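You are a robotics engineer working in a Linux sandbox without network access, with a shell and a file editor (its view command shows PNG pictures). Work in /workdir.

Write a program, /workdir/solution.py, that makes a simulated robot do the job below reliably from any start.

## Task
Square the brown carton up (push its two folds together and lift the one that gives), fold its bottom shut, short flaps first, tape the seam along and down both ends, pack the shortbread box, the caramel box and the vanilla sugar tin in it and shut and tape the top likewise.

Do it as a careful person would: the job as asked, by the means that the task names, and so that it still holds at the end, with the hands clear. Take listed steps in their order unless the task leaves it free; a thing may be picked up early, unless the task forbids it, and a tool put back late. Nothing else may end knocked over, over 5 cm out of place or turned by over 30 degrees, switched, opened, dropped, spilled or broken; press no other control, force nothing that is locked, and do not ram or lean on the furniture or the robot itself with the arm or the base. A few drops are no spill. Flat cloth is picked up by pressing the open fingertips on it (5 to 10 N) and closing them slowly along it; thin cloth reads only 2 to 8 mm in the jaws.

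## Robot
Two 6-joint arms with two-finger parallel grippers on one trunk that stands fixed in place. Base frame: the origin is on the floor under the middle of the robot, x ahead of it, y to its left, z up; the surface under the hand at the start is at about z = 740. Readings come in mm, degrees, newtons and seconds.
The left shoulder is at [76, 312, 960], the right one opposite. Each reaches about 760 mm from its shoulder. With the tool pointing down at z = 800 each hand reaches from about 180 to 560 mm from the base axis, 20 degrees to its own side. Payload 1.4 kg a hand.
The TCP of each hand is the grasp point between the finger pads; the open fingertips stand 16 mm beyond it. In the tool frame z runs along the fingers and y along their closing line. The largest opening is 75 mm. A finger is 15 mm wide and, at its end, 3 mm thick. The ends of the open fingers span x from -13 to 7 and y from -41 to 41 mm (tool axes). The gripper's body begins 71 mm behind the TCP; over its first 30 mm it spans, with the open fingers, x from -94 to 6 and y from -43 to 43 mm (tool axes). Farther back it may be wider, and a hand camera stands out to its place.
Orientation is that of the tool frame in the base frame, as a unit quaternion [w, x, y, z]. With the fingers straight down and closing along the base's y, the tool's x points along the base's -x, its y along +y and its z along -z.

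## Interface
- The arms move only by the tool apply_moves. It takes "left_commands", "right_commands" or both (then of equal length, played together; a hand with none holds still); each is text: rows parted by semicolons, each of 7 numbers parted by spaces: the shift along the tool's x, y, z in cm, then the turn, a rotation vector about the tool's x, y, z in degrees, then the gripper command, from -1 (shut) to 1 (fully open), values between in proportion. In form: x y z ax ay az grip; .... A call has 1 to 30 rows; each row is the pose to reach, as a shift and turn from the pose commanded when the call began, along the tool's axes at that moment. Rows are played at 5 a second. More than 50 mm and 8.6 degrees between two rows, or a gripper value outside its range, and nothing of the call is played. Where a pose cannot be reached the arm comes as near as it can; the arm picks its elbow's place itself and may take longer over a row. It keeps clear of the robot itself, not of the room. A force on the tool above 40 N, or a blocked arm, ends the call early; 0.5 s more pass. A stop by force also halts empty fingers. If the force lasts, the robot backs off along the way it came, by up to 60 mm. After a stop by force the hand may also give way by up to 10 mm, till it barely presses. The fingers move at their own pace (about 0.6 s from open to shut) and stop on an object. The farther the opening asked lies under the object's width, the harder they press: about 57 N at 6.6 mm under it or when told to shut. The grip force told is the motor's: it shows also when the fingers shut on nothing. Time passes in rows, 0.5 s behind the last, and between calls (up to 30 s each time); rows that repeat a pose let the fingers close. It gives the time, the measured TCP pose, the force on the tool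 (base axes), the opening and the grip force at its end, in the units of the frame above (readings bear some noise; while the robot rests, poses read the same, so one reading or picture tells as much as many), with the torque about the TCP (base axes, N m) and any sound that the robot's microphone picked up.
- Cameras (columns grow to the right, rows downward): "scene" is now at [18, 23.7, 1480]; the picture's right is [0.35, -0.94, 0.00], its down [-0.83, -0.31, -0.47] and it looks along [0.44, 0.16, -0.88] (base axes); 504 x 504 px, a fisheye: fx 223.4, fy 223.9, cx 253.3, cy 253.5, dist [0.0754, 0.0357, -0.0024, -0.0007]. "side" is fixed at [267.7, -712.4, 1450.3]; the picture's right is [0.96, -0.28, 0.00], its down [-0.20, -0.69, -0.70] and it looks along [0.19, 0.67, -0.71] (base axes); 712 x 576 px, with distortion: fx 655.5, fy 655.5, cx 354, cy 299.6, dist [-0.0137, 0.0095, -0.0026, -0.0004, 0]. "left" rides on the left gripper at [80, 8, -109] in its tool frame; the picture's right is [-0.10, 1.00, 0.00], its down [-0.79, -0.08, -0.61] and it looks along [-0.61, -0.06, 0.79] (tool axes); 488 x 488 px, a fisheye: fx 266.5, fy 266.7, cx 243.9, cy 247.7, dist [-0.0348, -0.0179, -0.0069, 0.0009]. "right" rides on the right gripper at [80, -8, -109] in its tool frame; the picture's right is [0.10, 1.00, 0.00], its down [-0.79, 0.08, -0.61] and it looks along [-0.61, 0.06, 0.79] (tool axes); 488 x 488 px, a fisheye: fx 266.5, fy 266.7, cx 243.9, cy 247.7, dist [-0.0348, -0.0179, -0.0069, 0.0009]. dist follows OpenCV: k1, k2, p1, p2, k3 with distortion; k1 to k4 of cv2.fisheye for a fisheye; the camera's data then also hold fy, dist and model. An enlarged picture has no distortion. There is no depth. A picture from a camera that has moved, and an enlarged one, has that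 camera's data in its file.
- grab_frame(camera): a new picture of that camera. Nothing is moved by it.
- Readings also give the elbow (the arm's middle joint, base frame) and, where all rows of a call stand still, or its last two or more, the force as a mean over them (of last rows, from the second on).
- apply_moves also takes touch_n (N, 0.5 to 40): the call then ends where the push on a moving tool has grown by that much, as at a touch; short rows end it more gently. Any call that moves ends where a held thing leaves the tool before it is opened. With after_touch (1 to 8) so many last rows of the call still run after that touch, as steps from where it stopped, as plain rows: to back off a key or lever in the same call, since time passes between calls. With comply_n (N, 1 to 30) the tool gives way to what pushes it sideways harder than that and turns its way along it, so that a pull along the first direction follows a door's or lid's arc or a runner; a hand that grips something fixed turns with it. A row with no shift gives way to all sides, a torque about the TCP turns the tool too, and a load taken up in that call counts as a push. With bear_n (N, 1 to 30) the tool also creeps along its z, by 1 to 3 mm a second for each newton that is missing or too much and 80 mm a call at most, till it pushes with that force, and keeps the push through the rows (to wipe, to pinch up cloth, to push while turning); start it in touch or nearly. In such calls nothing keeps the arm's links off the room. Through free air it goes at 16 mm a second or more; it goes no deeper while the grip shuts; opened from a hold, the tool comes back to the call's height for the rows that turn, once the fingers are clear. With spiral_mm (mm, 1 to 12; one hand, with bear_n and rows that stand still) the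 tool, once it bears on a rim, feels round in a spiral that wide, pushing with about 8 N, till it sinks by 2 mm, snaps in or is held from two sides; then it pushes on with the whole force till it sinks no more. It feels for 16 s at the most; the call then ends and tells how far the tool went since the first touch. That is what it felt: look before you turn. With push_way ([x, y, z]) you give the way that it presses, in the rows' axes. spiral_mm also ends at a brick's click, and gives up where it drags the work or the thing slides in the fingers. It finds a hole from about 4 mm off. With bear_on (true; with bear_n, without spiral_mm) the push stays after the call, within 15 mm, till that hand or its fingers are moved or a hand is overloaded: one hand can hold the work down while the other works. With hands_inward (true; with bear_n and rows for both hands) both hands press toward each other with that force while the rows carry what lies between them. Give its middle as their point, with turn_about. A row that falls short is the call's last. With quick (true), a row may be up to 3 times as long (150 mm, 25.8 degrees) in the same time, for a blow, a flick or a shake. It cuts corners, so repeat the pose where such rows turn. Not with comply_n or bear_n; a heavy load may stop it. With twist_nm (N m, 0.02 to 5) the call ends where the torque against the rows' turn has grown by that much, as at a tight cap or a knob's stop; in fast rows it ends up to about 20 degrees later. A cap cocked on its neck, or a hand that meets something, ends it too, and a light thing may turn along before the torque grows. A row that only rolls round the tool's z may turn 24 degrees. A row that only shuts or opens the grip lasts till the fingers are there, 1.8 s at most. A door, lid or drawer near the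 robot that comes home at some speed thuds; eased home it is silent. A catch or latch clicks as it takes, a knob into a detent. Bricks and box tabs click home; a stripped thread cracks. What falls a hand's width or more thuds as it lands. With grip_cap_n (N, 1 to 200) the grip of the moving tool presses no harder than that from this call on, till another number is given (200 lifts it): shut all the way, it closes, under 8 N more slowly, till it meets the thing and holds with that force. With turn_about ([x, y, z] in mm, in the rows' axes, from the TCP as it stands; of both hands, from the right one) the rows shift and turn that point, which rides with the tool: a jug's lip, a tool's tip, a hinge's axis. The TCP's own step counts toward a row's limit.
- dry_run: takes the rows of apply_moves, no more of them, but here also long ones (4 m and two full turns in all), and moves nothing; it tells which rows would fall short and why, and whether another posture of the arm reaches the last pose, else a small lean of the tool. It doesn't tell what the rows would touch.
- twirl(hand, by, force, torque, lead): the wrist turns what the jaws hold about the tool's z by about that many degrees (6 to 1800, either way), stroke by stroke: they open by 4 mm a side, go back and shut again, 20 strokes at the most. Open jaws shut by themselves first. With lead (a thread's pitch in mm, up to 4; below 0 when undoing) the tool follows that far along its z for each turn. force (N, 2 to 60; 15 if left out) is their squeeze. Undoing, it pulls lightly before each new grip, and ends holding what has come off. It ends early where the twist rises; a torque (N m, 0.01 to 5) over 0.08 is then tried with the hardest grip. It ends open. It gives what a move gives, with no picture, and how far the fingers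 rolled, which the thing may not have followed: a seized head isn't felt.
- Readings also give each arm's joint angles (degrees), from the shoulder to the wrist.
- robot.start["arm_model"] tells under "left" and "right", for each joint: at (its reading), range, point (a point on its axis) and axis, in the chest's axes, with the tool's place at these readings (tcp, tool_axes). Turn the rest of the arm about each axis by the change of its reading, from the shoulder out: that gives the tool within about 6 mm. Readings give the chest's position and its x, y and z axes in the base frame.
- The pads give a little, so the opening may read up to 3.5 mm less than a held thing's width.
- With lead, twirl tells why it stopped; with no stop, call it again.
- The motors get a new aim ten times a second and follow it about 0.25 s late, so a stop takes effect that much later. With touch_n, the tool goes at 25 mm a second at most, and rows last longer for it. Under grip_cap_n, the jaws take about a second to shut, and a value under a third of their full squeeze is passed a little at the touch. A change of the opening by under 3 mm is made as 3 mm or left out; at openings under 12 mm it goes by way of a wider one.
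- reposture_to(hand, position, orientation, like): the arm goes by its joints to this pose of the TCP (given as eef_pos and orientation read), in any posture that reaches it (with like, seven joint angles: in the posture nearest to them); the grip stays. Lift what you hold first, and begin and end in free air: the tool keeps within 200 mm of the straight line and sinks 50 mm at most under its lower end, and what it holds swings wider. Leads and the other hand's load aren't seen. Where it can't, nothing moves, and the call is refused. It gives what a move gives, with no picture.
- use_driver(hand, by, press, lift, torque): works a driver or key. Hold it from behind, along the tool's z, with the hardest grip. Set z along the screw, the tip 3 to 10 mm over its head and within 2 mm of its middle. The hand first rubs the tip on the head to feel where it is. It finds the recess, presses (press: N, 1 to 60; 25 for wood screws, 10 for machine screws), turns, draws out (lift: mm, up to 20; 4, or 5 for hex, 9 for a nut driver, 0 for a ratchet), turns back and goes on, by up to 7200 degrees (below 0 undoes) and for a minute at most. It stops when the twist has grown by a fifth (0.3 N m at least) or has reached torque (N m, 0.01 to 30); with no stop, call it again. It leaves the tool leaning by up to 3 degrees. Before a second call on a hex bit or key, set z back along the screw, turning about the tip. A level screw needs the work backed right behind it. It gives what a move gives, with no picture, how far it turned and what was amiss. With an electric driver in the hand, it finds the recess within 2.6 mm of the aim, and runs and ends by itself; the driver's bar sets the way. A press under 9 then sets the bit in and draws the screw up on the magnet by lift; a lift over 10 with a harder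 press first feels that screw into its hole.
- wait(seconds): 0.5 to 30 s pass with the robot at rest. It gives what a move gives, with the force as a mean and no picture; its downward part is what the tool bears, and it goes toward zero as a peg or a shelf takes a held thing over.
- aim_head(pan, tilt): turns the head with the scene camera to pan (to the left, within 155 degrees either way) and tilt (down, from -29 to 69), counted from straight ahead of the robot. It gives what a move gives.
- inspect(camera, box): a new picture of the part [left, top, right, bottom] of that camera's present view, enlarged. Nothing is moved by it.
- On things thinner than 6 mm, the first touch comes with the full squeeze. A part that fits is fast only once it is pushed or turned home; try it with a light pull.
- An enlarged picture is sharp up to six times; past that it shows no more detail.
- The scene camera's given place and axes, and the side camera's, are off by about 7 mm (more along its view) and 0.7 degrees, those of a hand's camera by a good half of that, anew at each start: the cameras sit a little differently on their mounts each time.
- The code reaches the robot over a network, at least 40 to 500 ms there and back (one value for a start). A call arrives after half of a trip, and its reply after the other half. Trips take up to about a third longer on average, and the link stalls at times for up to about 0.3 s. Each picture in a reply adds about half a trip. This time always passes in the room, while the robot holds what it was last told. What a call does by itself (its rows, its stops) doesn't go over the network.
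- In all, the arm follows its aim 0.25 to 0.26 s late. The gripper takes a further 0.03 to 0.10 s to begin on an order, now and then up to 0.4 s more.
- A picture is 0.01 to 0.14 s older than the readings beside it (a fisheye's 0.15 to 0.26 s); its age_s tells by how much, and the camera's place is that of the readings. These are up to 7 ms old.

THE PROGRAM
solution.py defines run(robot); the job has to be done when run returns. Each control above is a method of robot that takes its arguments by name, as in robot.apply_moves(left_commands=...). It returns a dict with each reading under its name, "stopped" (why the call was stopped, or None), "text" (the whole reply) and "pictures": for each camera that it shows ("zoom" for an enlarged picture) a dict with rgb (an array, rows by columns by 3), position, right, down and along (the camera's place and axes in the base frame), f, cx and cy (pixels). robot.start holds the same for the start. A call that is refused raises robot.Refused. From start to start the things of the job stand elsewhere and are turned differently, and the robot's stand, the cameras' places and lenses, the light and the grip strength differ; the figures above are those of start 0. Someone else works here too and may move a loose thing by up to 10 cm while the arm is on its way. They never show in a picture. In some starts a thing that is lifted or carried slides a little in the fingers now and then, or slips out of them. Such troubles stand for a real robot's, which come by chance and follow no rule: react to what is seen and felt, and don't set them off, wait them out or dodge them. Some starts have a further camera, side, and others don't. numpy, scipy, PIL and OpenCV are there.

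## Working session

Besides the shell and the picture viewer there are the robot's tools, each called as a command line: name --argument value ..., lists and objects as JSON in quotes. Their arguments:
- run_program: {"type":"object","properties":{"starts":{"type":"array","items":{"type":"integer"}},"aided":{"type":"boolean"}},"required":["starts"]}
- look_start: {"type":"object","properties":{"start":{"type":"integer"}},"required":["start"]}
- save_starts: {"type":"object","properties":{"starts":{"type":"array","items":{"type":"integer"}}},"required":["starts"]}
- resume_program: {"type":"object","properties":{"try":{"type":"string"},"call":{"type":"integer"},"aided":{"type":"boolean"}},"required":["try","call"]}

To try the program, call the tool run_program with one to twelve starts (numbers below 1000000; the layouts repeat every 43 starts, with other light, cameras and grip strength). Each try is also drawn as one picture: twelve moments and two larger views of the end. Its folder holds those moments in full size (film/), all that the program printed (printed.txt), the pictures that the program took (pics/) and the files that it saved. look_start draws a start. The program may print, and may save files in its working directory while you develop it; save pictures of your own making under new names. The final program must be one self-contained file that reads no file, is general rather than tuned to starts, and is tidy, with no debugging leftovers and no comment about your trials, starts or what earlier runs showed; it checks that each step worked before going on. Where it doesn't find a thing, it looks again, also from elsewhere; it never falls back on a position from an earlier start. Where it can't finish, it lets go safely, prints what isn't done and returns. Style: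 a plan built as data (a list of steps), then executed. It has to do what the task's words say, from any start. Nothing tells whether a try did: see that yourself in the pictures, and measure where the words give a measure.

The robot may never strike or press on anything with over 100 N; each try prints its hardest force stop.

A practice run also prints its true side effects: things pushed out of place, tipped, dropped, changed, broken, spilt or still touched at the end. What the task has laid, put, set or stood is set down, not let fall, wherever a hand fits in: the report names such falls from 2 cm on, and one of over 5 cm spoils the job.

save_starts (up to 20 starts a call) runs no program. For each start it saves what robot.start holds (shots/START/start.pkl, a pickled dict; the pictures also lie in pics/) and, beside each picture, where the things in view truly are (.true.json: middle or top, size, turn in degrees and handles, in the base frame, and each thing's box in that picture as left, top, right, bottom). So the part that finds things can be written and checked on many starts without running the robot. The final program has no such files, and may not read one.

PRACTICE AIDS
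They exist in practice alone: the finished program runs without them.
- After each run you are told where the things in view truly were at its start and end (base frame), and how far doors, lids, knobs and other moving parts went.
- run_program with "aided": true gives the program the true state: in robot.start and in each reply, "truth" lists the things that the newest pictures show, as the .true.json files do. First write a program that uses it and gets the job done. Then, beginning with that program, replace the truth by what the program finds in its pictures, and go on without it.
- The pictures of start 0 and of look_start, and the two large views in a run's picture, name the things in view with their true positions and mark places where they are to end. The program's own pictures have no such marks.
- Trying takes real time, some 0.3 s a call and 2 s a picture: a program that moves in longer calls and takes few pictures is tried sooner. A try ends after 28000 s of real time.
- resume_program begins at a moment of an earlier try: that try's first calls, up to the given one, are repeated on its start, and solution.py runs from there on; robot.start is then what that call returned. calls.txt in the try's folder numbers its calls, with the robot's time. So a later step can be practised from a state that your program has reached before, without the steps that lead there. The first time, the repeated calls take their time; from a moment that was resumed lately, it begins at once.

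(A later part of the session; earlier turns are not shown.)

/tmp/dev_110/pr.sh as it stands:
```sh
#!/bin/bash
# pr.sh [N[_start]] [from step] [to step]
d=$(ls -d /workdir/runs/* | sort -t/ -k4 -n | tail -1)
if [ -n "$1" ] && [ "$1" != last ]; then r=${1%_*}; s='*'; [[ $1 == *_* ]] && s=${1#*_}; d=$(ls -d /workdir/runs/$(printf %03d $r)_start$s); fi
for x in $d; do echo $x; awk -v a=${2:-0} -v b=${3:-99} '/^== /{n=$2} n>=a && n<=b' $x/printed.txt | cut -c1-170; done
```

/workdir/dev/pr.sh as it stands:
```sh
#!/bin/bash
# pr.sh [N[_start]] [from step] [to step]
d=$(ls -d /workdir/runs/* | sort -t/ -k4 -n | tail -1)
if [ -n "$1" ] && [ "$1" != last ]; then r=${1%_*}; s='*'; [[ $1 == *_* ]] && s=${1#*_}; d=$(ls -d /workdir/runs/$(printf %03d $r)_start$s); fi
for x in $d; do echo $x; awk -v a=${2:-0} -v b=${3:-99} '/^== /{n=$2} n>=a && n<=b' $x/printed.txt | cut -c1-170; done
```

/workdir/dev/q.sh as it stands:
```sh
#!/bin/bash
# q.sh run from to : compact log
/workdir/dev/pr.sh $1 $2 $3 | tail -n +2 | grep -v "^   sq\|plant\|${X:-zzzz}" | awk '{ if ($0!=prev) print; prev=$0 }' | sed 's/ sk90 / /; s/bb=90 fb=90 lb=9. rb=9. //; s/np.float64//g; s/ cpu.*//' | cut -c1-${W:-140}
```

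```bash
cd /workdir/dev; cat plan.py; cat dbg.py
```

```text
# ---------------------------------------------------------------- choosing how and where

AMPLE, ENOUGH = 15.0, 3.0
ARMS_APART = 35.0


def poses_of(keys):
    return [key if isinstance(key, Pose) else key.pose for key in keys]


def lead_for(hand, key):
    """How far the command has to lead the tool for the whole force of a key."""
    return key.pose.gap(aim_of(hand, key, 10 * LEAD))[0]


def arm_in(hand, poses, opening, padding=0.0):
    """The balls that cover an arm in some poses, with a padding around its links."""
    balls = hand_balls(opening)
    centres, radii = arm_balls(hand, [joints_for(hand, pose) for pose in poses], balls)
    return centres, radii + padding * (np.arange(len(radii)) >= len(balls))


class Planner:
    """Picks, among the ways to do a thing, one that the arms reach with room to spare."""

    def __init__(self, bench):
        self.bench = bench

    def ease(self, hand, keys, opening=0.0, carried=(), beside=None, panels=(), ignore=("carton",)):
        """The least of the joints' margins (degrees) and of the room around the arm, weighted alike.

        The arm is to keep clear of the other hand's key beside it, and all but the fingers' ends of the panels.
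        """
        least = AMPLE
        for pose in poses_of(keys):
            least = min(least, margin(hand, pose))
            if least < 0:
                return -50.0
        least = min(least, *(margin(hand, aim_of(hand, key)) + 4 for key in keys))
        postures = [joints_for(hand, pose) for pose in poses_of(keys)]
        arm = arm_balls(hand, postures, np.vstack([hand_balls(opening)[6:], *carried]))
        boxes = [box for name, box in self.bench.boxes.items() if name not in ignore]
        room = [clearance(arm, boxes).min()]
        if beside is not None:
            aims = arm_in(hand, [aim_of(hand, key) for key in keys], opening)
            room += [clearance(arm, (), arm_in(other(hand), [beside.pose], PIN_OPENING, ARMS_APART + 10)).min(),
                     clearance(aims, (), arm_in(other(hand), [aim_of(other(hand), beside)], 25, ARMS_APART)).min()]
        room += [2 * (panel_distance(arm[0], *panel) - arm[1]).min() for panel in panels]
        return min(least, min(room) / 1.5 + 3)

    def both(self, strokes):
        return min(self.ease(hand, keys) for hand, keys in strokes.items())

    @staticmethod
    def best(options, judge, wanted=AMPLE):
        """The ease of the first option that is as easy as wanted, or else of the easiest, and that option."""
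        best = -99.0, None
        for option in options:
            best = max(best, (judge(*option), option), key=lambda pair: pair[0])
            if best[0] >= wanted:
                break
        return best

    def footing(self, frame, half, ignore=("carton",), overhang=10):
        """How far a rectangle on the table stays from the table's edge and from the things on it."""
        rim = frame.at(outline(-vec(*half, 0), 2 * half[0] * X, 2 * half[1] * Y, 15)[:, :3]) * (1, 1, 0) + (TABLE + 5) * Z
        return min(rim[:, 0].min() - self.bench.edge + overhang,
                   *(box_distance(rim, *box).min() for name, box in self.bench.boxes.items() if name not in ignore))

    def folding(self, carton, side, wanted=10):
        """The hand with which to fold a flap, and its roll, tilt and slope; a long flap takes a stiff posture."""
        def judge(hand, *how):
            keys = fold_stroke(carton, side, -3, *how)[::3]
            ease = self.ease(hand, keys, panels=panels)
            return min(ease, AMPLE + (0.9 * LEAD - lead_for(hand, keys[1])) / 2) if ease > 0 and side % 2 else ease

        options = product(HANDS, range(-165, 181, 15), range(-45, 46, 15), (22, 17))
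        options = sorted(options, key=lambda how: abs(how[1]) / 3 + abs(how[2]) + abs(how[3] - 22))
        panels = placed([flap_panel(k, 0 if k % 2 else 85) for k in range(4) if k % 2 != side % 2], carton)
        return self.best(options, judge, wanted)

    def crimping(self, carton, side, wanted=10):
        """The hand with which to pinch a short flap toward its wall, and which way it faces, its tilt and its place."""
        def judge(hand, *how):
            return self.ease(hand, crimp_stroke(carton, side, *how), 40, panels=panels)

        panels = placed([flap_panel(k, -3) for k in (1, 3)], carton)
        options = [(hand, facing, tilt, along) for tilt in (10, 20, 0, 30) for hand in HANDS[::-1] for facing in (1, -1)
                   for along in (15, 30, 0)]
        return self.best(options, judge, wanted)

    def taping(self, carton, wanted=AMPLE, leans=(15, 25, 5, 35)):
        """The ease of the whole run with the gun, the lean of the grip on it, and how the left hand holds and pins."""
        def running(grip, places, beside=None):
            return self.ease("right", tape_stroke(carton, grip, places), 22, gun_balls(grip), beside, ignore=both)

        def helping(grip, places, stroke):
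            ease = self.ease("left", stroke[:1] + stroke[-1:], PIN_OPENING, ignore=both)
            return ease if ease < 0 else min(ease, running(grip, places, stroke[-1]))

        def judge(lean):
            grip, first, last = gun_grip(lean), up_the_end(5)[::2] + ON_TO_THE_TOP[::2], down_the_end(7) + cutting(57)[1:]
            least = running(grip, first + ALONG_THE_SEAM + last + OFF_THE_END)
            if least < 0:
                return least
            held, hold = self.best(product((60, 70, 50), (0, -20, 20)),
                                   lambda *how: helping(grip, first[::4], hold_stroke(carton, *how)), wanted)
            pinned, pin = self.best(product((0, 180), (60, 72), (-55, -40, -70)),
                                    lambda *how: helping(grip, last, pin_stroke(carton, *how)), wanted)
            hows[lean] = lean, hold, pin
            return min(least, held, pinned)

        both, hows = ("carton", "gun"), {}
        ease, (lean,) = self.best(zip(leans), judge, wanted)
        return ease, hows.get(lean)

    def viewing(self, carton):
        """A pose from which the right hand's camera sees the carton's right end."""
        poses = [Pose(carton.at(x, y, 0) * (1, 1, 0) + (TABLE + 135) * Z, carton.R @ turn(Z, heading) @ turn(Y, -15) @ DOWN)
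                 for x in (-230, -200, -170) for y in (120, 160, 200) for heading in [-math.degrees(math.atan2(y, -x - HALF[0]))]]
        return self.best(zip(poses), lambda pose: self.ease("right", [pose], 55, ignore=()), 8)[1][0]

    def handling(self, poses, grip):
        """How easily the gun is taken by a grip, or laid down, at some poses."""
        return self.ease("right", [key for pose in poses for key in reaching(pose * grip)], 55, ignore=["gun"])

    def gun_moving(self, gun, goal):
        """The grip by which the gun is best moved from one pose to another."""
        grips = [(gun_grip(lean, working),) for working in (False, True) for lean in (15, 0, 30, -15)]
        return self.best(grips, lambda grip: self.handling((gun, goal), grip), 10)

    def parking(self, gun, grip):
        """A pose for the gun, near the one it has, in which the hand reaches a grip."""
        def judge(place):
            room = min(self.footing(place.along(x, y, 0), half, ("gun", "gun board"), 150)
                       for x, y, half in ((-70, -18, (80, 25)), (75, 0, (85, 65))))
            ease = min(self.handling([place], grip), room / 2)
            return min(ease, self.gun_moving(gun, place)[0]) if ease > 0 else ease

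        places = [gun.turned(Z, yaw, gun.at(GUN_HUB)).moved(vec(x, y, 0))
                  for yaw in range(-60, 121, 10) for x in (0, -30, 30, -60) for y in (0, -20, 20)]
        return self.best(zip(sorted(places, key=lambda place: np.dot(gun.gap(place), (0.2, 1)))), judge, 10)

    def sealing(self, carton, sides=range(4), wanted=10):
        """The ease of folding some flaps and of taping, at one place."""
        least = self.taping(carton, wanted)[0]
        for side in sides:
            least = min(least, self.folding(carton, side, wanted)[0]) if least > ENOUGH else least
        return least

    def sealing_place(self, height):
        """A free place where all flaps can be folded and taped."""
        usual = flat_pose(450, -150, TABLE + height, 130)
        places = [usual.moved(vec(x, y, 0)).turned(Z, yaw) for x in range(-105, 40, 15) for y in range(-120, 41, 20)
                  for yaw in (-15, -12, -8, -4, 0, 2)]
        places = [(place, self.footing(place, vec(*HALF) + 2))
                  for place in sorted(places, key=lambda place: np.dot(usual.gap(place), (1, 3)))]
        ease, (place, _) = self.best([(place, room) for place, room in places if room > 10][:80],
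                                     lambda place, room: min(self.sealing(place), room / 2), 10)
        if ease < 0:
            raise Trouble("there is no place to seal the carton at")
        return place

    def elbow_room(self, flat, along):
        """The room around the flat carton, and for a finger beside each of its folds."""
        left, right = (self.footing(flat.along(along, y, 0), (25, 2)) for y in (112, -265))
        return min(left - 8, right - 6, self.footing(flat.along(0, -75, 0), (126, 186), overhang=35) + 3)

    def squeezing(self, flat):
        """How easily the flat carton is squeezed where it lies, and where and with what tilt the fingers do it."""
        def judge(*how):
            hardest = [arm_in(hand, [aim_of(hand, key, SIDEWAYS_LEAD)], 0) for hand, key in squeeze_keys(flat, *how, 25, 6).items()]
            room = min((box_distance(centres, *STAND) - radii).min() for centres, radii in hardest)
            return min(self.elbow_room(flat, how[0]), self.both(squeeze_strokes(flat, *how)), room / 2 + 5)

        return self.best(((along, tilt) for tilt in (8, 0, 14) for along in (0, -25, 25)), judge, 10)

    def flat_place(self, flat):
        """Where to slide the flat carton, so that it can be squeezed and later be raised by its near end."""
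        def room(place):
            return min((place.at(0, -60, 0)[0] - 365) / 5, self.elbow_room(place, 0), 9)

        def judge(place):
            return min(room(place), self.squeezing(place)[0])

        places = [flat.moved(vec(x, y, 0)).turned(Z, yaw, flat.at(x, y - 75, 0))
                  for x in range(-60, 101, 20) for y in range(-48, 49, 6) for yaw in (0, -8, 8)]
        places.sort(key=lambda place: np.dot(flat.gap(place), (1, 4)) - 30 * room(place))
        ease, (place,) = self.best(zip(places[:40]), judge, room(places[0]) - 1)
        return flat if judge(flat) > min(ease - 3, ENOUGH) else place

    def overturning(self, tube, skew):
        """How far to slide the leaning carton while tipping it over, and where and with what tilt the fingers do it."""
        def judge(shift, *how):
            strokes, away, over = overturn_strokes(tube, skew, shift, *how)
            room = self.footing(tube.along(0, 22 - shift, 0), (126, HALF[0] + 22))
            return min(room + 10, self.both(strokes), self.ease("left", [away]), self.ease("right", over))

        shifts = sorted((100, 65, 35, 0), key=lambda shift: abs(tube.p[1] - shift + 160))
        return self.best(product(shifts, (0, -25, 25), (15, 25, 5, 35)), judge, 8)

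    @staticmethod
    def flap_grips(side, bend):
        """The grips on a flap with which the hand stays clear of the carton, before and after it shuts."""
        def room(grip, flap, opening):
            balls = hand_balls(opening)
            centres = flap_grip(Pose(), side, *grip, bend, flap).at(balls[:, :3])
            return min((panel_distance(centres, *panel) - balls[:, 3])[14 * (k == 4 + side and not opening):].min()
                       for k, panel in enumerate(carton_panels([-flap * (k == side) for k in range(4)], TALL)))

        grips = [(facing, roll, -share * roll) for roll in sorted(range(-70, 71, 10), key=abs)
                 for facing in (1, -1) for share in (0.4, 1.0)]
        return [grip for grip in grips if min(room(grip, 0, PINCH_OPENING), room(grip, bend, 0)) > 2]

    def raising(self, lying, height, goal):
        """The place, a goal or one near it, at which to stand the carton up, and the hand and its grip on the upper flap."""
        def keys(place, grip, bend, sag=0):
            return pinch_stroke(raising(lying, place, height, bend, sag), 3, grip)

        def judge(place, hand, grip, bend, sag):
            return min(self.ease(hand, keys(place, grip, bend, sag)[4:], 30), starts[hand, grip, bend]) - sag / 12

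        starts = {(hand, grip, bend): self.ease(hand, keys(goal, grip, bend)[:4], PINCH_OPENING) - bend / 15 - abs(grip[2]) / 40
                  for bend in (15, 28, 40, 50) for grip in self.flap_grips(3, bend) for hand in HANDS}
        hows = sorted(starts, key=starts.get, reverse=True)
        hows = [how for how in hows if starts[how] > min(4, starts[hows[0]] - 2)]
        places = [flat_pose(x, y, TABLE + height, heading) for x in range(290, 460, 25) for y in range(-280, 30, 35)
                  for heading in (80, 95, 110)]
        places = [place for place in sorted(places, key=lambda place: np.dot(goal.gap(place), (1, 2)))
                  if self.footing(place, vec(*HALF) + 2) > 14]
        return self.best([(goal, *how, sag) for sag in (0, 12) for how in hows]
                         + [(place, *how, sag) for sag in (0, 12) for place in places[:30] for how in hows[:12]], judge, 4)

    def clamping(self, path, wanted=10):
        """The ease of clamping the carton along a path, and how each hand is turned for it."""
        def judge(hand, *how):
            keys = clamp_stroke(hand, path, *how)
            ease = self.ease(hand, keys[-1:2:-2] + keys[:2])
            for (pose, _), key in ((path[0], keys[3]), (path[-1], keys[-3])) if ease > 0 else ():
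                room = box_distance(key.pose.at(balls[:, :3]), pose * path[0][0].inv() * box, half) - balls[:, 3]
                ease = min(ease, room.min() + 6)
            return ease

        (box, half), balls, turned, least, hows = self.bench.boxes["carton"], hand_balls(0)[6:], path[-1][1], AMPLE, {}
        options = list(product((0, 30, 60, -30, 90, -60, 120, -90), (45, 35, 60), range(0, 106, 15)))
        options.sort(key=lambda how: abs(how[2] - turned / 2 - 20) / 2 + abs(how[0]) / 3 + abs(how[1] - 45))
        for hand in HANDS[::-1]:
            ease, hows[hand] = self.best(options, lambda *how: judge(hand, *how), wanted)
            least = min(least, ease)
            if least < 0:
                break
        return least, hows

    def pulling(self, carton, goal, sides):
        """The hand that best slides the carton by one of its upright flaps, that flap's side, and the grip on it."""
        options = ((hand, side, grip) for side in sides for hand in HANDS[::-1] for grip in self.flap_grips(side, 0))
        return self.best(options, lambda hand, *how: self.ease(hand, pull_stroke(carton, goal, *how), PINCH_OPENING), 7)

    def towing(self, carton, goal, shut):
        """The hand that best slides the carton by its top, and its heading and tilt; on open flaps it straddles the seam."""
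        options = product(HANDS[::-1], (0, -25, 25) if shut else (90, -90), (20, 35, 5, 50, -15))
        return self.best(options, lambda hand, *how: self.ease(hand, tow_stroke(carton, goal, *how), 70), 7)

    def rolling_place(self, carton):
        """A free place near the carton, from which the hands can roll it over."""
        places = [flat_pose(x, y, carton.p[2], yaw) for x in range(360, 460, 20) for y in range(-220, -100, 20) for yaw in (112, 100)]
        places.sort(key=lambda place: np.dot(carton.gap(place), (1, 3)))
        return self.best(zip(places), lambda place: self.footing(place, vec(*HALF) + 2))[1][0]

    def rolling(self, start, goal):
        """The path along which to roll the carton over to a free place, from which it can be stood up at a goal."""
        def judge(place, follow):
            ease = self.clamping(rolling(start, place, follow), 7)[0]
            return min(ease, self.raising(place, SHORT, goal)[0] + 3) if ease > ENOUGH else ease - 20

        usual = flat_pose(420, -170, TABLE, 12)
        places = [usual.moved(vec(x, y, 0)).turned(Z, yaw) for x in range(-75, 60, 25) for y in range(-90, 150, 30)
                  for yaw in (-24, -12, 0, 12)]
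        places = [place for place in sorted(places, key=lambda place: np.dot(usual.gap(place), (1, 3)))
                  if self.footing(place, (TALL / 2, HALF[0] + 2)) > 8]
        return self.best(product(places[:25], (65, 90)), judge, 7)

    def taking(self, hand, name, place, *how):
        """How easily a hand takes one of the goods from a place, or leaves it there."""
        pose = place * goods_grip(2 * self.bench.boxes[name][1], PACKING[name][0], *how)
        return self.ease(hand, [pose, reaching(pose)[0], pose.moved(30 * Z)], 75, ignore=[name])

    def picking(self, hand, name, place):
        """How a hand best takes one of the goods from a place; the right one has to hold it squarely."""
        hows = [(1,), (-1,)] if hand == "right" else sorted(
            product((1, -1), range(-60, 61, 15), range(-21, 22, 7), (0, -10, 10, -18, 18)),
            key=lambda how: np.dot(np.abs(how[1:]), (1, 2.5, 2.5)))
        return self.best(hows, lambda *how: self.taking(hand, name, place, *how), 6)

    def free_spots(self, name):
        """Places on the bare table between the arms for one of the goods, with room for the fingers."""
        half = self.bench.boxes[name][1]
        places = [flat_pose(x, y, TABLE + half[2], yaw) for x in range(250, 480, 15) for y in range(-120, 141, 15)
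                  for yaw in range(0, 180, 20)]
        places.sort(key=lambda place: math.hypot(place.p[0] - 340, place.p[1]))
        return (place for place in places if self.footing(place, half[:2] + (0, 10), [name], 5) > 10)

    def relaying(self, name, pitch):
        """A place at which the left hand can leave one of the goods for the right one, and which way it faces there."""
        def judge(place, facing):
            ease = self.taking("left", name, place, facing, pitch)
            return min(ease, self.picking("right", name, place)[0]) if ease > 0 else ease

        return self.best(((place, facing) for place in islice(self.free_spots(name), 100) for facing in (1, -1)), judge, 7)

    def packing(self, carton, name):
        """The ease of lowering one of the goods into the carton, and the stroke that does it."""
        size, lane = 2 * self.bench.boxes[name][1], PACKING[name][1]
        strokes = [lane_stroke(carton, size, lane, facing, lean) if lane else top_stroke(carton, size, 40, lean)
                   for lean in (0, 6, 12) for facing in (1, -1)]
        ease, (stroke,) = self.best(zip(strokes), lambda keys: self.ease("right", keys, size[1], ignore=("carton", name)), 7)
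        return ease, stroke

    def filling(self, carton, names):
        """How easily some goods are brought into the carton, were it to stand at a place."""
        boxes, kept = self.bench.boxes, self.bench.boxes["carton"]
        boxes["carton"] = carton.along(0, 0, FLAP - TALL / 2), vec(HALF[0] + 2, HALF[1] + 6, TALL / 2)
        least = min(self.packing(carton, name)[0] for name in names)
        if least > 0:
            least = min(least, self.relaying(names[0], 0)[0])
        boxes["carton"] = kept
        return least

    def packing_place(self, names):
        """A free place for filling the carton, as near as can be to where it will be sealed."""
        sealing = self.sealing_place(SHORT)
        places = [sealing.moved(vec(x, y, 0)).turned(Z, yaw) for x in range(-75, 30, 25) for y in range(-150, 31, 30)
                  for yaw in (0, -15, -30)]
        places = [place for place in sorted(places, key=lambda place: np.dot(sealing.gap(place), (1, 2)))
                  if self.footing(place, vec(*HALF) + 2) > 10]
        return self.best(zip(places), lambda place: self.filling(place, names), 7)[1][0]


# ======================= dev only
np.set_printoptions(precision=1, suppress=True, linewidth=200)
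TRUTH = {}; CALLS=[0]; FRAME=[Pose()]
def fm(v,n=0): return '('+' '.join('%.*f'%(n,x) for x in v)+')'
_call=Rig.call
def _counted(self,name,**a):
    r=_call(self,name,**a); CALLS[0]+=1
    for t in r.get('truth') or []: TRUTH[t['name'].replace('brown carton ', '').replace('brown ','')] = t
    if r.get('stopped') and 'touch_n' not in a: print('   !stop',CALLS[0],str(r['stopped'])[:70]); show(self,'',st=True)
    for l in r['text'].split('\n'):
        if any(w in l for w in ('out of reach','leant','slid','slip','left the')) or l.startswith('heard') and set(l[6:].replace(',',' ').split())-{'rip'}: print('   !',CALLS[0],l[:130])
    return r
Rig.call=_counted
def show(rig, tag='', hands=HANDS, st=False):
    s = '%-7s' % (tag,); F=FRAME[0]
    for h in hands:
        p = rig.pose(h)
        s += ' %s%s F%s' % (h[0].upper(), fm(F.local(p.at(0,0,16))), fm(rig.force(h)@F.R))
        if 0.3<rig.opening(h)<74: s+=' o%.1f'%rig.opening(h)
    print(s, end='' if st else '\n')
    if st: state('',keys=st)
def state(tag='', keys=True):
    T=TRUTH; s = ' <%s> ' % tag
    if 'carton' in T: s += 'c%s y%.0f t%s ' % (fm(FRAME[0].local(T['carton']['centre'])), T['carton']['yaw'], T['carton']['tilt'])
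    for k in sorted(T, key=lambda k: k.split()[::-1]):
        if 'now' in T[k]:
            n=''.join(w[0] for w in k.split()[:2])
            if (keys is True and (abs(T[k]['now'])>2 and n not in('bw','rw') or n=='lw')) or (keys is not True and n in keys): s += '%s=%.0f ' % (n, T[k]['now'])
    print(s)
def ctruth():
    """middle of the walls; x toward the left wall, y toward the back wall"""
    g=lambda n:vec(*TRUTH[n]['centre'])
    l,r=g('left wall'),g('right wall'); c=(l+r)/2; x=unit(l-r); y=g('back wall')-g('carton'); y=unit(y-x*(x@y))
    return Pose(c,np.column_stack([x,y,np.cross(x,y)]))
def gtruth():
    g=TRUTH['red tape gun']; c=vec(*g['centre']); h=vec(*g['handles'][0])-c
    return flat_pose(*c, math.degrees(math.atan2(-h[1],-h[0]))-10.4)
SIDE=[None]
def side(rig,point,size):
    if SIDE[0] is None:
        try: SIDE[0]=View(rig.call('grab_frame',camera='side')['pictures']['side'])
        except Exception: SIDE[0]=False
    v=SIDE[0]
    if not v: return
    uv=v.project(np.array(point,float)); r=size/2*v.f[0]/np.linalg.norm(point-v.pose.p)
    rig.call('inspect',camera='side',box=[int(a) for a in (max(0,uv[0]-r*1.23),max(0,uv[1]-r),min(712,uv[0]+r*1.23),min(576,uv[1]+r))])
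def ck(job,name):
    import pickle,base64,io,zlib
    rig=job.rig; job.bench.edges=None if name[0]!='!' else job.bench.edges; keep=rig.robot,rig.now; rig.robot=rig.now=None
    if rig.head is not None: rig.head.rgb=None
    G=globals()
    class P(pickle.Pickler):
        def persistent_id(self,o): return o.__name__ if isinstance(o,type) and G.get(o.__name__) is o and o.__module__==__name__ else None
    b=io.BytesIO(); P(b).dump((CALLS[0],FRAME[0],job)); rig.robot,rig.now=keep
    open('ck_%s.txt'%name,'w').write("{'calls':%d,'data':%r}"%(CALLS[0],base64.b64encode(zlib.compress(b.getvalue())).decode()))
def boot(robot):
    import pickle,base64,io,zlib
    if 'RESUME' not in globals(): return Job(robot)
    G=globals()
    class U(pickle.Unpickler):
        def persistent_load(self,n): return G[n]
    CALLS[0],FRAME[0],old=U(io.BytesIO(zlib.decompress(base64.b64decode(RESUME['data'])))).load()
    job=Job(robot)
    for new,o in ((job.rig,old.rig),(job.bench,old.bench),(job,old)):
        new.__dict__.update({k:v for k,v in o.__dict__.items() if k not in('rig','bench','robot','now')})
    return job
def struth(H):
    c=ctruth(); x=c.R[:,0]*(1 if c.R[1,0]>0 else -1)
    return flat_pose(*c.p[:2],740+H,math.degrees(math.atan2(x[1],x[0])))
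_find=Bench.find; _fit=fit; SC=[]; QUIET=[False]
def fit(*a,**k):
    r=_fit(*a,**k); SC.append(r[0]); return r
def _f(self,name,cands,shift,swing,hand=None):
    SC.clear(); P,k=_find(self,name,cands,shift,swing,hand); T=None; n=len(cands); extra=''
    try:
        if name=='carton':
            f=self.forms[k]; extra='sk%.0f %s'%(f.skew,'' if f.flaps else 'lying')
            if f.flaps: T=struth(f.size)
            else: c=TRUTH['carton']; T=flat_pose(*c['centre'][:2],740,wrap(c['yaw']+90,180))
        elif name=='tape gun': T=gtruth()
    except KeyError: pass
    if not QUIET[0] or len(SC)>n: print('  see %s %s sc %.2f%s %s'%(name[:9],fm([*P.p[:2],P.yaw]),max(SC[-n:]),' (retry %.2f)'%max(SC[:n]) if len(SC)>n else '',extra), '' if T is None else 'err '+fm([*(P.p-T.p)[:2],wrap(P.yaw-T.yaw,180)],1))
    return P,k
Bench.find=_f
def spy(cls,name):
    f=getattr(cls,name); depth=spy.depth
    def g(self,*a,**k):
        depth[0]+=1
        try: r=f(self,*a,**k)
        finally: depth[0]-=1
        if depth[0]==0 and not QUIET[0]: print('  plan',name,str(('%.0f'%r[0],r[1]) if isinstance(r,tuple) else r).replace(' | z 0.00 0.00 1.00',''))
        return r
    setattr(cls,name,g)
spy.depth=[0]
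for n in('crimping','folding','taping','sealing_place','overturning','clamping','raising','rolling','parking','packing_place','relaying','towing','pulling','squeezing'): spy(Planner,n)
def tip_angle():
    c=ctruth(); return c
def cstate(tag=''):
    c=ctruth(); x=c.R[:,0]; f=cross(x,Z); print('   <%s> mid%s head %.0f roll %.0f ang %.0f lw %.0f'%(tag,fm(c.p),math.degrees(math.atan2(x[1],x[0])),math.degrees(math.asin(x[2])),math.degrees(math.atan2(c.R[:,1]@f,c.R[2,1])),TRUTH['left wall']['now']))

def gun_err(job):
    """true gun in the frame of the believed gun: centre shift, dip and yaw of the handle"""
    g=TRUTH['red tape gun']; P=job.rig.pose('right')*job.held['right'][1].inv()
    c=P.local(g['centre']); h=unit(P.local(g['handles'][0])-c); h0=unit((-93,-17,0))
    R=Rotation.align_vectors([h],[h0])[0].as_matrix()
    return 'dc%s rot%s droller%s'%(fm(c),fm(rotvec(R)),fm(Pose(c,R).at(GUN_ROLLER)-GUN_ROLLER))
def roller(job):
    G=job.rig.pose('right')*job.held['right'][1].inv(); C=job.bench.carton; d=-G.R[:,0]@C.R
    return 'roller%s slant %.0f F%s'%(fm(C.local(G.at(GUN_ROLLER))),math.degrees(math.atan2(d[2],d[0])),fm(job.rig.force('right')@C.R))

def drive(robot,first=0,last=99):
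    import time,traceback
    job=boot(robot)
    for number,(what,step,*arguments) in list(enumerate(PLAN))[first:last]:
        for job.attempt in range(ATTEMPTS):
            print('== %d %s [%d] call %d t %.0f cpu %.0f'%(number,what,job.attempt,CALLS[0],job.rig.now['clock'],time.process_time()))
            try:
                step(job,*arguments); break
            except (Trouble,robot.Refused) as trouble:
                print('TROUBLE',trouble,'@',[f.name for f in traceback.extract_tb(trouble.__traceback__)][1:]); state()
                try: job.recover()
                except (Trouble,robot.Refused) as t2: print('TROUBLE in recover',t2)
        else:
            print('GAVE UP'); return job
        e=job.bench.edges; ck(job,str(number+1)); job.bench.edges=e
    print('FINISHED'); return job
```

```bash
cd /workdir/dev; W=200 ./q.sh 111_9 2 4 | head -70; echo ======; W=200 ./q.sh 111_13 12 13
```

```text
== 2 push the carton's folds together [0] call 84 t 133
  plan squeezing ('6', (0, 8))
  plan squeezing ('3', (25, 0))
  see carton (303 -102 13) sc 0.48 sk2 lying err (0.6 -0.2 -0.0)
  see carton (372 -102 6) sc 0.52 sk2 lying err (-0.3 -1.1 -0.4)
  plan squeezing ('5', (0, 8))
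  see carton (370 -103 6) sc 0.52 sk2 lying err (-1.7 -2.4 0.1)
  see carton (372 -96 5) sc 0.46 sk36 lying err (-0.6 6.0 -0.0)
== 3 square the carton up [0] call 115 t 219
  plan overturning ('11', (65, 0, 15))
  see carton (373 -104 5) sc 0.42 sk36 lying err (0.0 -2.2 -0.2)
  plan overturning ('11', (65, 0, 15))
  see carton (372 -95 5) sc 0.42 sk36 lying err (-0.7 6.6 -0.2)
  plan overturning ('11', (65, 0, 15))
  see carton (372 -95 5) sc 0.42 sk36 lying err (-0.7 6.6 0.0)
  see carton (379 -157 4) sc 0.55 lying err (-1.2 2.7 -0.2)
== 4 stand it bottom up [0] call 133 t 283
  plan sealing_place [360.0 -230.0 916.5 | x -0.64 0.77 0.00]
  plan raising ('4', ([365.0 -210.0 916.5 | x 0.17 0.98 0.00], 'right', (1, 40, -40.0), 50, 0))
  see carton (379 -158 4) sc 0.51 lying err (-1.2 2.1 -0.2)
TROUBLE the carton was not found @ ['stand_up', 'find_carton', '_f', 'find']
 <> c(368 -158 855) y-103 t66 bb=-19 ft=2 lw=71 
  see carton (486 -241 76) sc 0.29 (retry 0.22) sk86  err (58.8 -43.5 -1.1)
== 4 stand it bottom up [1] call 160 t 366
   flaps (14, 6, 0, 14) 86
======
== 12 roll it on to its side [0] call 297 t 821
  plan clamping ('-50', {'right': (0, 45, 30)})
  plan towing ('15', ('right', 0, 20))
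  see carton (436 -120 139) sc 0.40  err (0.6 1.8 0.5)
   tow lag (-4 -8 -0)
tow     R(434 -141 919) F(0 2 8) o63.7 <> c(378 -188 866) y-44 t90 ft=5 lw=88 
   tow lag (-3 -5 0)
tow     R(433 -143 919) F(1 3 10) o63.7 <> c(377 -190 866) y-44 t90 ft=6 lw=88 
   tow lag (0 1 0)
tow     R(430 -149 919) F(1 4 10) o63.7 <> c(374 -195 865) y-45 t90 ft=10 lw=88 
  see carton (432 -138 136) sc 0.39  err (0.4 2.5 0.0)
  plan clamping ('2', {'right': (-30, 35, 60), 'left': (0, 45, 15)})
  plan towing ('15', ('right', 0, 20))
  see carton (432 -138 136) sc 0.39  err (1.0 2.5 0.0)
   tow lag (-7 -6 -0)
tow     R(435 -139 920) F(-1 1 7) o63.7 <> c(378 -191 866) y-45 t90 bt=2 lw=88 
   tow lag (-7 -5 -0)
tow     R(435 -140 920) F(-2 2 9) o63.7 <> c(378 -191 866) y-45 t90 lw=88 
   tow lag (-5 -3 -0)
tow     R(433 -142 920) F(-1 3 7) o63.4 <> c(376 -192 866) y-45 t90 lw=88 
  see carton (427 -142 134) sc 0.35  err (1.3 2.7 0.5)
  plan clamping ('5', {'right': (0, 35, 75), 'left': (0, 45, 15)})
  plan towing ('15', ('right', 0, 20))
  see carton (427 -142 134) sc 0.37  err (1.3 2.7 0.5)
   tow lag (2 3 -0)
tow     R(408 -149 920) F(2 -2 10) o63.4 <> c(370 -194 866) y-46 t90 lw=88 
  see carton (423 -138 134) sc 0.43  err (-3.2 5.1 0.3)
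  plan clamping ('8', {'right': (0, 35, 75), 'left': (0, 45, 0)})
  plan packing_place [490.0 -210.0 844.0 | x -0.64 0.77 0.00]
  plan rolling ('8', ([445.0 -170.0 740.0 | x 0.98 0.21 0.00], 65))
  plan clamping ('8', {'right': (0, 35, 75), 'left': (0, 45, 15)})
  see carton (422 -138 135) sc 0.42  err (-3.8 5.7 0.5)
  see carton (441 -168 14) sc 0.50 lying err (-35.3 -8.0 0.1)
== 13 stand it on its bottom [0] call 332 t 924
  plan packing_place [490.0 -210.0 844.0 | x -0.64 0.77 0.00]
  plan raising ('5', ([490.0 -210.0 844.0 | x -0.64 0.77 0.00], 'right', (-1, -20, 8.0), 28, 0))
  see carton (439 -168 15) sc 0.45 lying err (-36.7 -8.0 0.6)
  see carton (486 -218 130) sc 0.40  err (0.5 2.1 0.3)
   flaps (0, 0, 4, -2) 90
```

```bash
cd /workdir/dev; cat see.py; cat rig.py; ls /workdir/runs/111_start14/pics | tail -75 | tr '\n' ' '
```

```text
# ---------------------------------------------------------------- fitting shapes to pictures

def outline(corner, u, v, pitch=6.0):
    """Points along a rectangle's rim, each with its direction."""
    return np.vstack([line(corner, corner + u, pitch), line(corner + v, corner + u + v, pitch),
                      line(corner, corner + v, pitch), line(corner + u, corner + u + v, pitch)])


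def line(a, b, pitch=6.0):
    a, b = vec(*a), vec(*b)
    n = max(2, int(np.linalg.norm(b - a) / pitch))
    return np.hstack([a + (np.arange(n)[:, None] + 0.5) / n * (b - a), np.tile(unit(b - a), (n, 1))])


def ring(centre, radius, pitch=5.0):
    t = np.arange(0, 2 * math.pi, pitch / radius)
    spokes = np.column_stack([np.cos(t), np.sin(t), 0 * t])
    return np.hstack([vec(*centre) + radius * spokes, np.cross(Z, spokes)])


def block(half, centre=(0, 0, 0)):
    """The six faces of a box, each as a corner and two sides."""
    sides = np.diag(2.0 * vec(*half))
    low = vec(*centre) - half
    return [(low + far * sides[i], sides[i - 1], sides[i - 2]) for i in range(3) for far in (0, 1)]


def unhidden(points, eye, panels):
    """Which points an eye sees past opaque rectangles."""
    seen = np.ones(len(points), bool)
    for corner, u, v in panels:
        normal = unit(np.cross(u, v))
        own, far = (points - corner) @ normal, (eye - corner) @ normal
        hit = points + (eye - points) * (own / (own - far + 1e-9))[:, None] - corner
        a, b = hit @ u / (u @ u), hit @ v / (v @ v)
        seen &= ~((own * far < 0) & (np.abs(own) > 0.5) & (a > 0) & (a < 1) & (b > 0) & (b < 1))
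    return seen


class Shape:
    """Edges to look for and the panels that may hide them, in the thing's own frame."""

    def __init__(self, panels=(), wire=None):
        self.panels = list(panels)
        wire = np.vstack([outline(*panel) for panel in self.panels]) if wire is None else wire
        self.wire = wire[np.unique(np.round(wire[:, :3] / 2), axis=0, return_index=True)[1]]

    def seen_from(self, eye):
        return self.wire[unhidden(self.wire[:, :3], eye, self.panels)]


def placed(panels, frame):
    return [(frame.at(corner), frame.R @ u, frame.R @ v) for corner, u, v in panels]


class Edges:
    """How clearly a picture shows an edge of each direction at each pixel, from 0 to 1."""

    BINS = 16

    def __init__(self, view):
        self.view = view
        r, g, b = cv2.split(np.log(view.rgb.astype(np.float32) + 10))
        layers = [cv2.GaussianBlur((r + g + b) / 3, (0, 0), 0.9)]
        layers += [cv2.GaussianBlur(c, (0, 0), 1.2) for c in (1.5 * (r - g), 0.8 * (g - b))]
        du, dv = (np.stack([cv2.Sobel(c, cv2.CV_32F, *d) for c in layers]) for d in ((1, 0), (0, 1)))
        along = [np.linalg.norm(du * math.cos(t) + dv * math.sin(t), axis=0)
                 for t in np.arange(self.BINS) * math.pi / self.BINS]
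        grain = np.median(along[0])
        self.sharp = []
        for k in range(self.BINS):
            edge = np.maximum(along[k - self.BINS // 2] - along[k] - 0.5 * grain, 0)
            edge = np.maximum(edge - 0.7 * cv2.GaussianBlur(edge, (0, 0), 3), 0)
            self.sharp.append(edge / (edge + 2.5 * grain))
        self.maps = {0: np.array(self.sharp)}

    def spread(self, pixels):
        if pixels not in self.maps:
            disc = cv2.getStructuringElement(cv2.MORPH_ELLIPSE, (2 * pixels + 1,) * 2)
            self.maps[pixels] = np.array([cv2.GaussianBlur(cv2.dilate(cv2.blur(m, (2, 2)), disc), (0, 0), pixels / 2)
                                          for m in self.sharp])
        return self.maps[pixels]

    def at(self, points, directions, slack=0.0):
        """The mean strength of the edges at those points that can be seen, or within a slack of them."""
        view = self.view
        uv = view.project(points)
        d = view.project(points + directions) - uv
        bins = np.round(np.arctan2(d[..., 1], d[..., 0]) * self.BINS / math.pi) % self.BINS
        pixels = int(round(slack * view.f[0] / np.linalg.norm(points.reshape(-1, 3).mean(0) - view.pose.p)))
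        strength = ndimage.map_coordinates(self.spread(pixels), [bins, uv[..., 1], uv[..., 0]], order=int(pixels < 2))
        clear = ndimage.map_coordinates(view.clear, [uv[..., 1], uv[..., 0]], order=0)
        return np.sum(strength * clear, -1) / np.maximum(np.sum(clear, -1), 0.4 * clear.shape[-1] + 1e-9)

    def score(self, wire, frames, slack=0.0):
        """The same for a wire that is put at each row of x, y, z and yaw."""
        scores = []
        for part in np.array_split(frames, 1 + len(frames) * len(wire) // 300000):
            R = Rotation.from_rotvec(np.radians(part[:, 3:]) * Z).as_matrix().transpose(0, 2, 1)
            scores.append(self.at(wire[:, :3] @ R + part[:, None, :3], wire[:, 3:] @ R, slack))
        return np.concatenate(scores)


def lattice(shift, shift_step, swing, swing_step):
    steps = [np.arange(-int(span / step + 0.5), int(span / step + 0.5) + 1) * step
             for span, step in ((shift, shift_step), (shift, shift_step), (0, 1), (swing, swing_step))]
    return np.stack(np.meshgrid(*steps), -1).reshape(-1, 4)


def fit(edges, shape, guess, shift, swing, step=6.0):
    """The level pose near a guess at which a shape's edges match a picture best, and how well."""
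    def wire_at(row):
        return shape.seen_from(flat_pose(*row).local(edges.view.pose.p))

    per_mm = math.degrees(1 / np.percentile(np.linalg.norm(shape.wire[:, :2], axis=1), 80))
    rows = vec(*guess.p, guess.yaw) + lattice(shift, step, swing, step * per_mm)
    wire = wire_at(vec(*guess.p, guess.yaw))
    scores = edges.score(wire[::1 + len(wire) // 90], rows, 0.6 * step)
    results = []
    while len(results) < 6 and scores.max() > 0:
        row = rows[scores.argmax()]
        scores[np.max(np.abs(rows - row) / (1, 1, 1, per_mm), axis=1) < 2.1 * step] = 0
        for fine in (step / 2, step / 4, 0.6):
            near = row + lattice(2 * fine, fine, 2 * fine * per_mm, fine * per_mm)
            found = edges.score(wire_at(row), near, 0.6 * fine * (fine > 2))
            row = near[found.argmax()]
        results.append((found.max(), flat_pose(*row)))
    return max(results, key=lambda result: result[0], default=(0.0, guess))


# ---------------------------------------------------------------- motion

class Trouble(Exception):
    """A step did not work out."""


Key = namedtuple("Key", "pose force point", defaults=(None, None))
Key.__doc__ = "A tool pose at which a point of the tool (the fingertip, if none is given) exerts a force."


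def other(hand):
    return "left" if hand == "right" else "right"


def tip_at(point, R):
    return Pose(point - TIP * R[:, 2], R)


def aim_of(hand, key, lead=LEAD):
    """The pose to command for a pose or a key."""
    if isinstance(key, Pose) or key.force is None:
        return key if isinstance(key, Pose) else key.pose
    return pressing(hand, key.pose, key.force, key.pose.at(0, 0, TIP) if key.point is None else key.point, lead)


class Rig:
    """The robot, moved by true poses in the base frame."""

    def __init__(self, robot):
        self.robot = robot
        self.now = dict(robot.start)
        self.bias, self.head_fix, self.head = {h: Bias(h) for h in HANDS}, Pose(), None
        self.told = {h: self.read(h) for h in HANDS}
        self.sent = {h: self.pose(h) for h in HANDS}
        self.jaw = {h: min(1.0, self.opening(h) / 37.5 - 1) for h in HANDS}
        self.carried = {h: np.zeros((0, 4)) for h in HANDS}
        self.load = {h: None for h in HANDS}
        self.adrift = {h: False for h in HANDS}
        self.boxes = {}
        self.heard = []
        self.dice = np.random.default_rng(0)

    def call(self, name, **arguments):
        reply = getattr(self.robot, name)(**arguments)
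        self.now.update(reply)
        self.heard += [word.strip() for row in reply["text"].splitlines() if row.startswith("heard:")
                       for word in row[6:].split(",")]
        return reply

    def read(self, hand):
        w, x, y, z = self.now[hand + "_orientation"]
        return Pose(self.now[hand + "_eef_pos"], Rotation.from_quat([x, y, z, w]).as_matrix())

    def pose(self, hand):
        return self.bias[hand].true(self.read(hand))

    def tip(self, hand):
        return self.pose(hand).at(0, 0, TIP)

    def force(self, hand):
        return np.array(self.now[hand + "_contact_force"], float)

    def opening(self, hand):
        return self.now[hand + "_opening"]

    def adopt(self, biases, head_fix):
        self.bias, self.head_fix = biases, head_fix
        self.sent = {h: biases[h].true(self.told[h]) for h in HANDS}

    def correct(self, hand, shift):
        """Takes the hand to lie by a shift off where it was thought to be."""
        self.bias[hand].base = self.bias[hand].base.moved(shift)
        self.sent[hand] = self.sent[hand].moved(shift)

    def look(self, point=None, radius=None):
        """The head's whole picture, or an enlarged one of the room around a point."""
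        if point is None:
            view = self.head = View(self.call("grab_frame", camera="scene")["pictures"]["scene"])
        else:
            half = radius * self.head.f[0] / np.linalg.norm(point - self.head.pose.p)
            middle = np.clip(self.head.project(point), half, vec(*self.head.clear.shape[::-1]) - half)
            box = [int(v) for v in (*(middle - half), *(middle + half))]
            view = View(self.call("inspect", camera="scene", box=box)["pictures"]["zoom"])
        view.pose = self.head_fix * view.pose
        for hand in HANDS:
            centres, radii = self.arm(hand)
            view.hide(centres[0], radii)
        return view

    def snapshot(self, hand):
        """A hand camera's picture, with the camera's place as told."""
        self.call("wait", seconds=0.5)
        return View(self.call("grab_frame", camera=hand)["pictures"][hand])

    def glance(self, hand):
        """A hand camera's picture, with the camera's true place and the gripper left out."""
        view = self.snapshot(hand)
        view.pose = self.bias[hand].camera(self.read(hand), view.pose)
        balls = hand_balls(self.opening(hand))[:20]
        view.hide(self.pose(hand).at(balls[:, :3]), balls[:, 3])
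        return view

    def command(self, hand, pose):
        """What the motors are told, so that the tool and its load come to a pose."""
        if self.load[hand] is not None:
            weight, point = self.load[hand]
            pose = pressing(hand, pose, weight * Z, pose.at(point))
        return self.bias[hand].read(pose)

    def play(self, rows, **options):
        """Plays equally long lists of poses, one for each hand. Tells why it stopped early."""
        for first in range(0, len(next(iter(rows.values()))), 30):
            told = {h: [self.command(h, pose) for pose in poses[first:first + 30]] for h, poses in rows.items()}
            commands = {h + "_commands": "; ".join(
                "%.3f %.3f %.3f %.3f %.3f %.3f %.3f" % (*(step.p / 10), *rotvec(step.R), self.jaw[h])
                for step in (self.told[h].inv() * pose for pose in poses)) for h, poses in told.items()}
            reply = self.call("apply_moves", **commands, **options)
            stopped = reply["stopped"]
            short = [float(mm) for mm in re.findall(r"short by ([\d.]+) mm", reply["text"])]
            if max(short, default=0) > 15:
                stopped = stopped or "out of reach"
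            for hand, poses in rows.items():
                self.adrift[hand] |= bool(stopped or short)
                self.told[hand] = self.read(hand) if stopped else told[hand][-1]
                self.sent[hand] = self.pose(hand) if stopped else poses[first:first + 30][-1]
            if stopped:
                return stopped
        return None

    def move(self, ways, step=20.0, swing=5.0, hold=0, **options):
        """Straight lines through poses or keys; the hands reach their n-th ones together."""
        rows, at = {h: [] for h in ways}, {h: self.sent[h] for h in ways}
        for i in range(max(map(len, ways.values()))):
            goal = {h: aim_of(h, way[min(i, len(way) - 1)]) for h, way in ways.items()}
            n = max(1, math.ceil(np.max([np.divide(at[h].gap(goal[h]), (step, swing)) for h in ways]) - 1e-6))
            for h in ways:
                rows[h] += [at[h].blend(goal[h], (k + 1) / n) for k in range(n)]
            at = goal
        stopped = self.play({h: r + r[-1:] * hold for h, r in rows.items()}, **options)
        if stopped and "touch_n" not in options:
            raise Trouble("a move was stopped: %s" % stopped)
        return stopped

    def go(self, hand, *way, **options):
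        return self.move({hand: way}, **options)

    def set_jaws(self, width, *hands):
        """The opening that the hands take up during their next move."""
        for hand in hands:
            self.jaw[hand] = float(np.clip(width / 37.5 - 1, -1, 1))

    def grip(self, hand, width, rows=4, **options):
        self.set_jaws(width, hand)
        self.play({hand: [self.sent[hand]] * rows}, **options)
        return self.opening(hand)

    def arm(self, hand, q=None):
        opening = max(self.opening(hand), 37.5 * (self.jaw[hand] + 1))
        balls = np.vstack([hand_balls(opening), self.carried[hand]])
        return arm_balls(hand, joints_for(hand, self.pose(hand)) if q is None else q, balls)

    def route(self, hand, start, goal, wanted=30.0):
        """Postures from start to goal that keep clear of what is known to stand around."""
        neighbour = self.arm(other(hand))

        def room(q):
            return clearance(self.arm(hand, q), self.boxes.values(), neighbour)

        def ways(bends):
            return np.clip(start + (goal - start) * t + humps @ bends, *(JOINT_RANGE + (5, -5)).T)

        t = np.linspace(0, 1, 25)[:, None]
        ends = np.minimum(room(np.array([start, goal])) - 3.0, wanted)
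        weights = vec(3, 3, 2.5, 2, 1.5, 1)
        humps = np.hstack([np.sin(math.pi * t), np.sin(2 * math.pi * t) / 2, np.sin(3 * math.pi * t) / 3])
        need = np.minimum(wanted, np.minimum(ends[0] + 200 * t[:, 0], ends[1] + 200 * (1 - t[:, 0])))
        best, spread = np.zeros((3, 6)), 0.0
        for attempt in range(20):
            bends = best + spread * self.dice.normal(size=(60 if spread else 1, 3, 6))
            bends[0] = best
            q = ways(bends)
            lack = np.maximum(need - room(q.reshape(-1, 6)).reshape(len(q), -1), 0)
            cost = 10 * lack.sum(1) + np.linalg.norm(np.diff(q, axis=1) * weights, axis=-1).sum(1)
            k = np.argmin(cost)
            best, spread = bends[k], 18.0 * 0.9 ** attempt
            if lack[k].max() < 1.0 and attempt % 5 == 0:
                break
        if lack[k].max() > 15.0:
            raise Trouble("no free way for the %s arm" % hand)
        return q[k]

    def travel(self, hand, goal):
        """Takes a hand through free air to a pose."""
        if margin(hand, goal) < 0:
            raise Trouble("out of the %s arm's reach" % hand)
        if np.all(np.array(self.sent[hand].gap(goal)) < 1.0):
            return
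        way = self.route(hand, joints_for(hand, self.sent[hand]), joints_for(hand, goal))
        fine = np.column_stack([np.interp(np.linspace(0, 24, 241), np.arange(25), column) for column in way.T])
        poses = [tool_at(hand, q) for q in fine] + [goal]
        rows, last = [], self.sent[hand]
        for pose, following in zip(poses, poses[1:]):
            if np.any(np.array(last.gap(following)) > (36.0, 7.0)):
                rows.append(pose)
                last = pose
        if self.play({hand: rows + [goal]}):
            raise Trouble("the %s arm was stopped on its way" % hand)
        if self.adrift[hand]:
            self.anchor(hand)

    def anchor(self, hand):
        """Gives the motors their aim outright: after a move that fell short it is known only roughly."""
        x, y, z, w = Rotation.from_matrix(self.told[hand].R).as_quat()
        try:
            self.call("reposture_to", hand=hand, position=self.told[hand].p.tolist(), orientation=[w, x, y, z],
                      like=list(self.now[hand + "_joint angles"]))
            self.adrift[hand] = False
        except self.robot.Refused:
            pass
424_zoom.png 432_zoom.json 432_zoom.png 434_zoom.json 434_zoom.png 441_zoom.json 441_zoom.png 443_zoom.json 443_zoom.png 445_zoom.json 445_zoom.png 454_zoom.json 454_zoom.png 457_zoom.json 457_zoom.png 464_zoom.json 464_zoom.png 467_zoom.json 467_zoom.png 475_zoom.json 475_zoom.png 477_zoom.json 477_zoom.png 485_zoom.json 485_zoom.png 488_zoom.json 488_zoom.png 494_zoom.json 494_zoom.png 501_zoom.json 501_zoom.png 504_zoom.json 504_zoom.png 510_zoom.json 510_zoom.png 511_scene.json 511_scene.png 512_zoom.json 512_zoom.png 515_left.json 515_left.png 528_right.json 528_right.png 534_zoom.json 534_zoom.png 553_zoom.json 553_zoom.png 554_scene.json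 554_scene.png 555_zoom.json 555_zoom.png 558_right.json 558_right.png 566_zoom.json 566_zoom.png 585_zoom.json 585_zoom.png 586_scene.json 586_scene.png 587_zoom.json 587_zoom.png 591_right.json 591_right.png 598_zoom.json 598_zoom.png 617_zoom.json 617_zoom.png 618_scene.json 618_scene.png 619_zoom.json 619_zoom.png 623_right.json 623_right.png 633_zoom.json 633_zoom.png 
```

```bash
cd /workdir/dev; cat sheet.py; ./sheet.py 111_14 "464,467,475,477,485,488" 3 500; cp /tmp/a.png /tmp/b.png; ls /workdir/runs/111_start9/pics | tr '\n' ' ' | sed 's/[0-9]*_[a-z]*.json//g' | cut -c1-1500;  grep -n "" /workdir/runs/111_start9/calls.txt | sed -n 133,165p | cut -c1-150
```

```text
#!/usr/bin/env python3
"""sheet.py [run|last] [first] [count] [cols] [width] : contact sheet of a run's pictures -> /tmp/a.png ; prints printed.txt with -p"""
import sys,glob,os
from PIL import Image, ImageDraw
a=sys.argv[1:]
run=sorted(glob.glob('/workdir/runs/*'),key=lambda p:int(os.path.basename(p).split('_')[0]))[-1] if not a or a[0]=='last' else glob.glob('/workdir/runs/%03d_start%s'%(int(a[0].split('_')[0]),(a[0].split('_')+['*'])[1]))[0]
files=[f for f in sorted(glob.glob(run+'/pics/*.png')) if not os.path.basename(f).startswith('000_')]
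files=[f for f in files if not os.environ.get('Z') or 'zoom' in f]
sel=a[1] if len(a)>1 else ':'
if ':' in sel:
    lo,hi=sel.split(':'); files=files[int(lo) if lo else None:int(hi) if hi else None]
else:
    files=[f for n in sel.split(',') for f in files if int(os.path.basename(f).split('_')[0])==int(n)]
cols=int(a[2]) if len(a)>2 else 3
w=int(a[3]) if len(a)>3 else 520
ims=[Image.open(f).convert('RGB') for f in files]
h=max(int(w*i.height/i.width) for i in ims)
W=Image.new('RGB',(w*min(cols,len(ims)),h*((len(ims)+cols-1)//cols)))
for k,(f,i) in enumerate(zip(files,ims)):
    i=i.resize((w,int(w*i.height/i.width)),Image.LANCZOS); ImageDraw.Draw(i).text((3,3),os.path.basename(f),fill=(255,255,0))
    W.paste(i,(w*(k%cols),h*(k//cols)))
W.save('/tmp/a.png'); print(run,len(ims),W.size)
/workdir/runs/111_start14 6 (1500, 1000)
 000_left.png  000_right.png  000_scene.png  000_side.png  006_scene.png  007_zoom.png  008_zoom.png  009_zoom.png  013_left.png  016_left.png  020_left.png  023_left.png  027_left.png  030_left.png  034_left.png  038_left.png  041_left.png  045_left.png  052_right.png  056_right.png  059_right.png  063_right.png  067_right.png  070_right.png  075_right.png  079_right.png  082_right.png  086_right.png  093_scene.png  094_scene.png  095_zoom.png  096_scene.png  097_zoom.png  098_scene.png  099_zoom.png  100_zoom.png  101_zoom.png  102_zoom.png  103_zoom.png  107_zoom.png  114_zoom.png  117_zoom.png  142_zoom.png  145_zoom.png  149_zoom.png  154_zoom.png  164_zoom.png  167_zoom.png  175_zoom.png  178_zoom.png  181_right.png  189_zoom.png  190_zoom.png  194_right.png  197_zoom.png  200_zoom.png  203_right.png  210_zoom.png  211_zoom.png  215_right.png  218_zoom.png  220_zoom.png  223_zoom.png  226_zoom.png  228_zoom.png  230_zoom.png  239_zoom.png  242_zoom.png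  245_right.png  254_zoom.png  255_zoom.png  261_zoom.png  267_zoom.png  268_zoom.png 
133:133 282.7 s inspect
134:134 293.8 s apply_moves
135:135 293.9 s inspect
136:136 296.6 s apply_moves
137:137 299.2 s apply_moves
138:138 305.6 s apply_moves
139:139 307.2 s apply_moves
140:140 309.2 s apply_moves
141:141 315.3 s apply_moves
142:142 315.4 s inspect
143:143 319.2 s apply_moves
144:144 321.7 s apply_moves
145:145 321.8 s inspect
146:146 330.6 s apply_moves
147:147 331.6 s wait
148:148 331.8 s grab_frame
149:149 336.3 s apply_moves
150:150 343.5 s apply_moves
151:151 345.1 s apply_moves
152:152 347.3 s apply_moves
153:153 348.9 s apply_moves
154:154 349.7 s apply_moves
155:155 349.9 s inspect
156:156 351.8 s inspect
157:157 359.1 s apply_moves
158:158 360.2 s wait
159:159 360.3 s grab_frame
160:160 366.0 s apply_moves
161:161 377.8 s apply_moves
162:162 377.9 s inspect
163:163 383.9 s apply_moves
164:164 384.0 s inspect
165:165 387.2 s apply_moves
```

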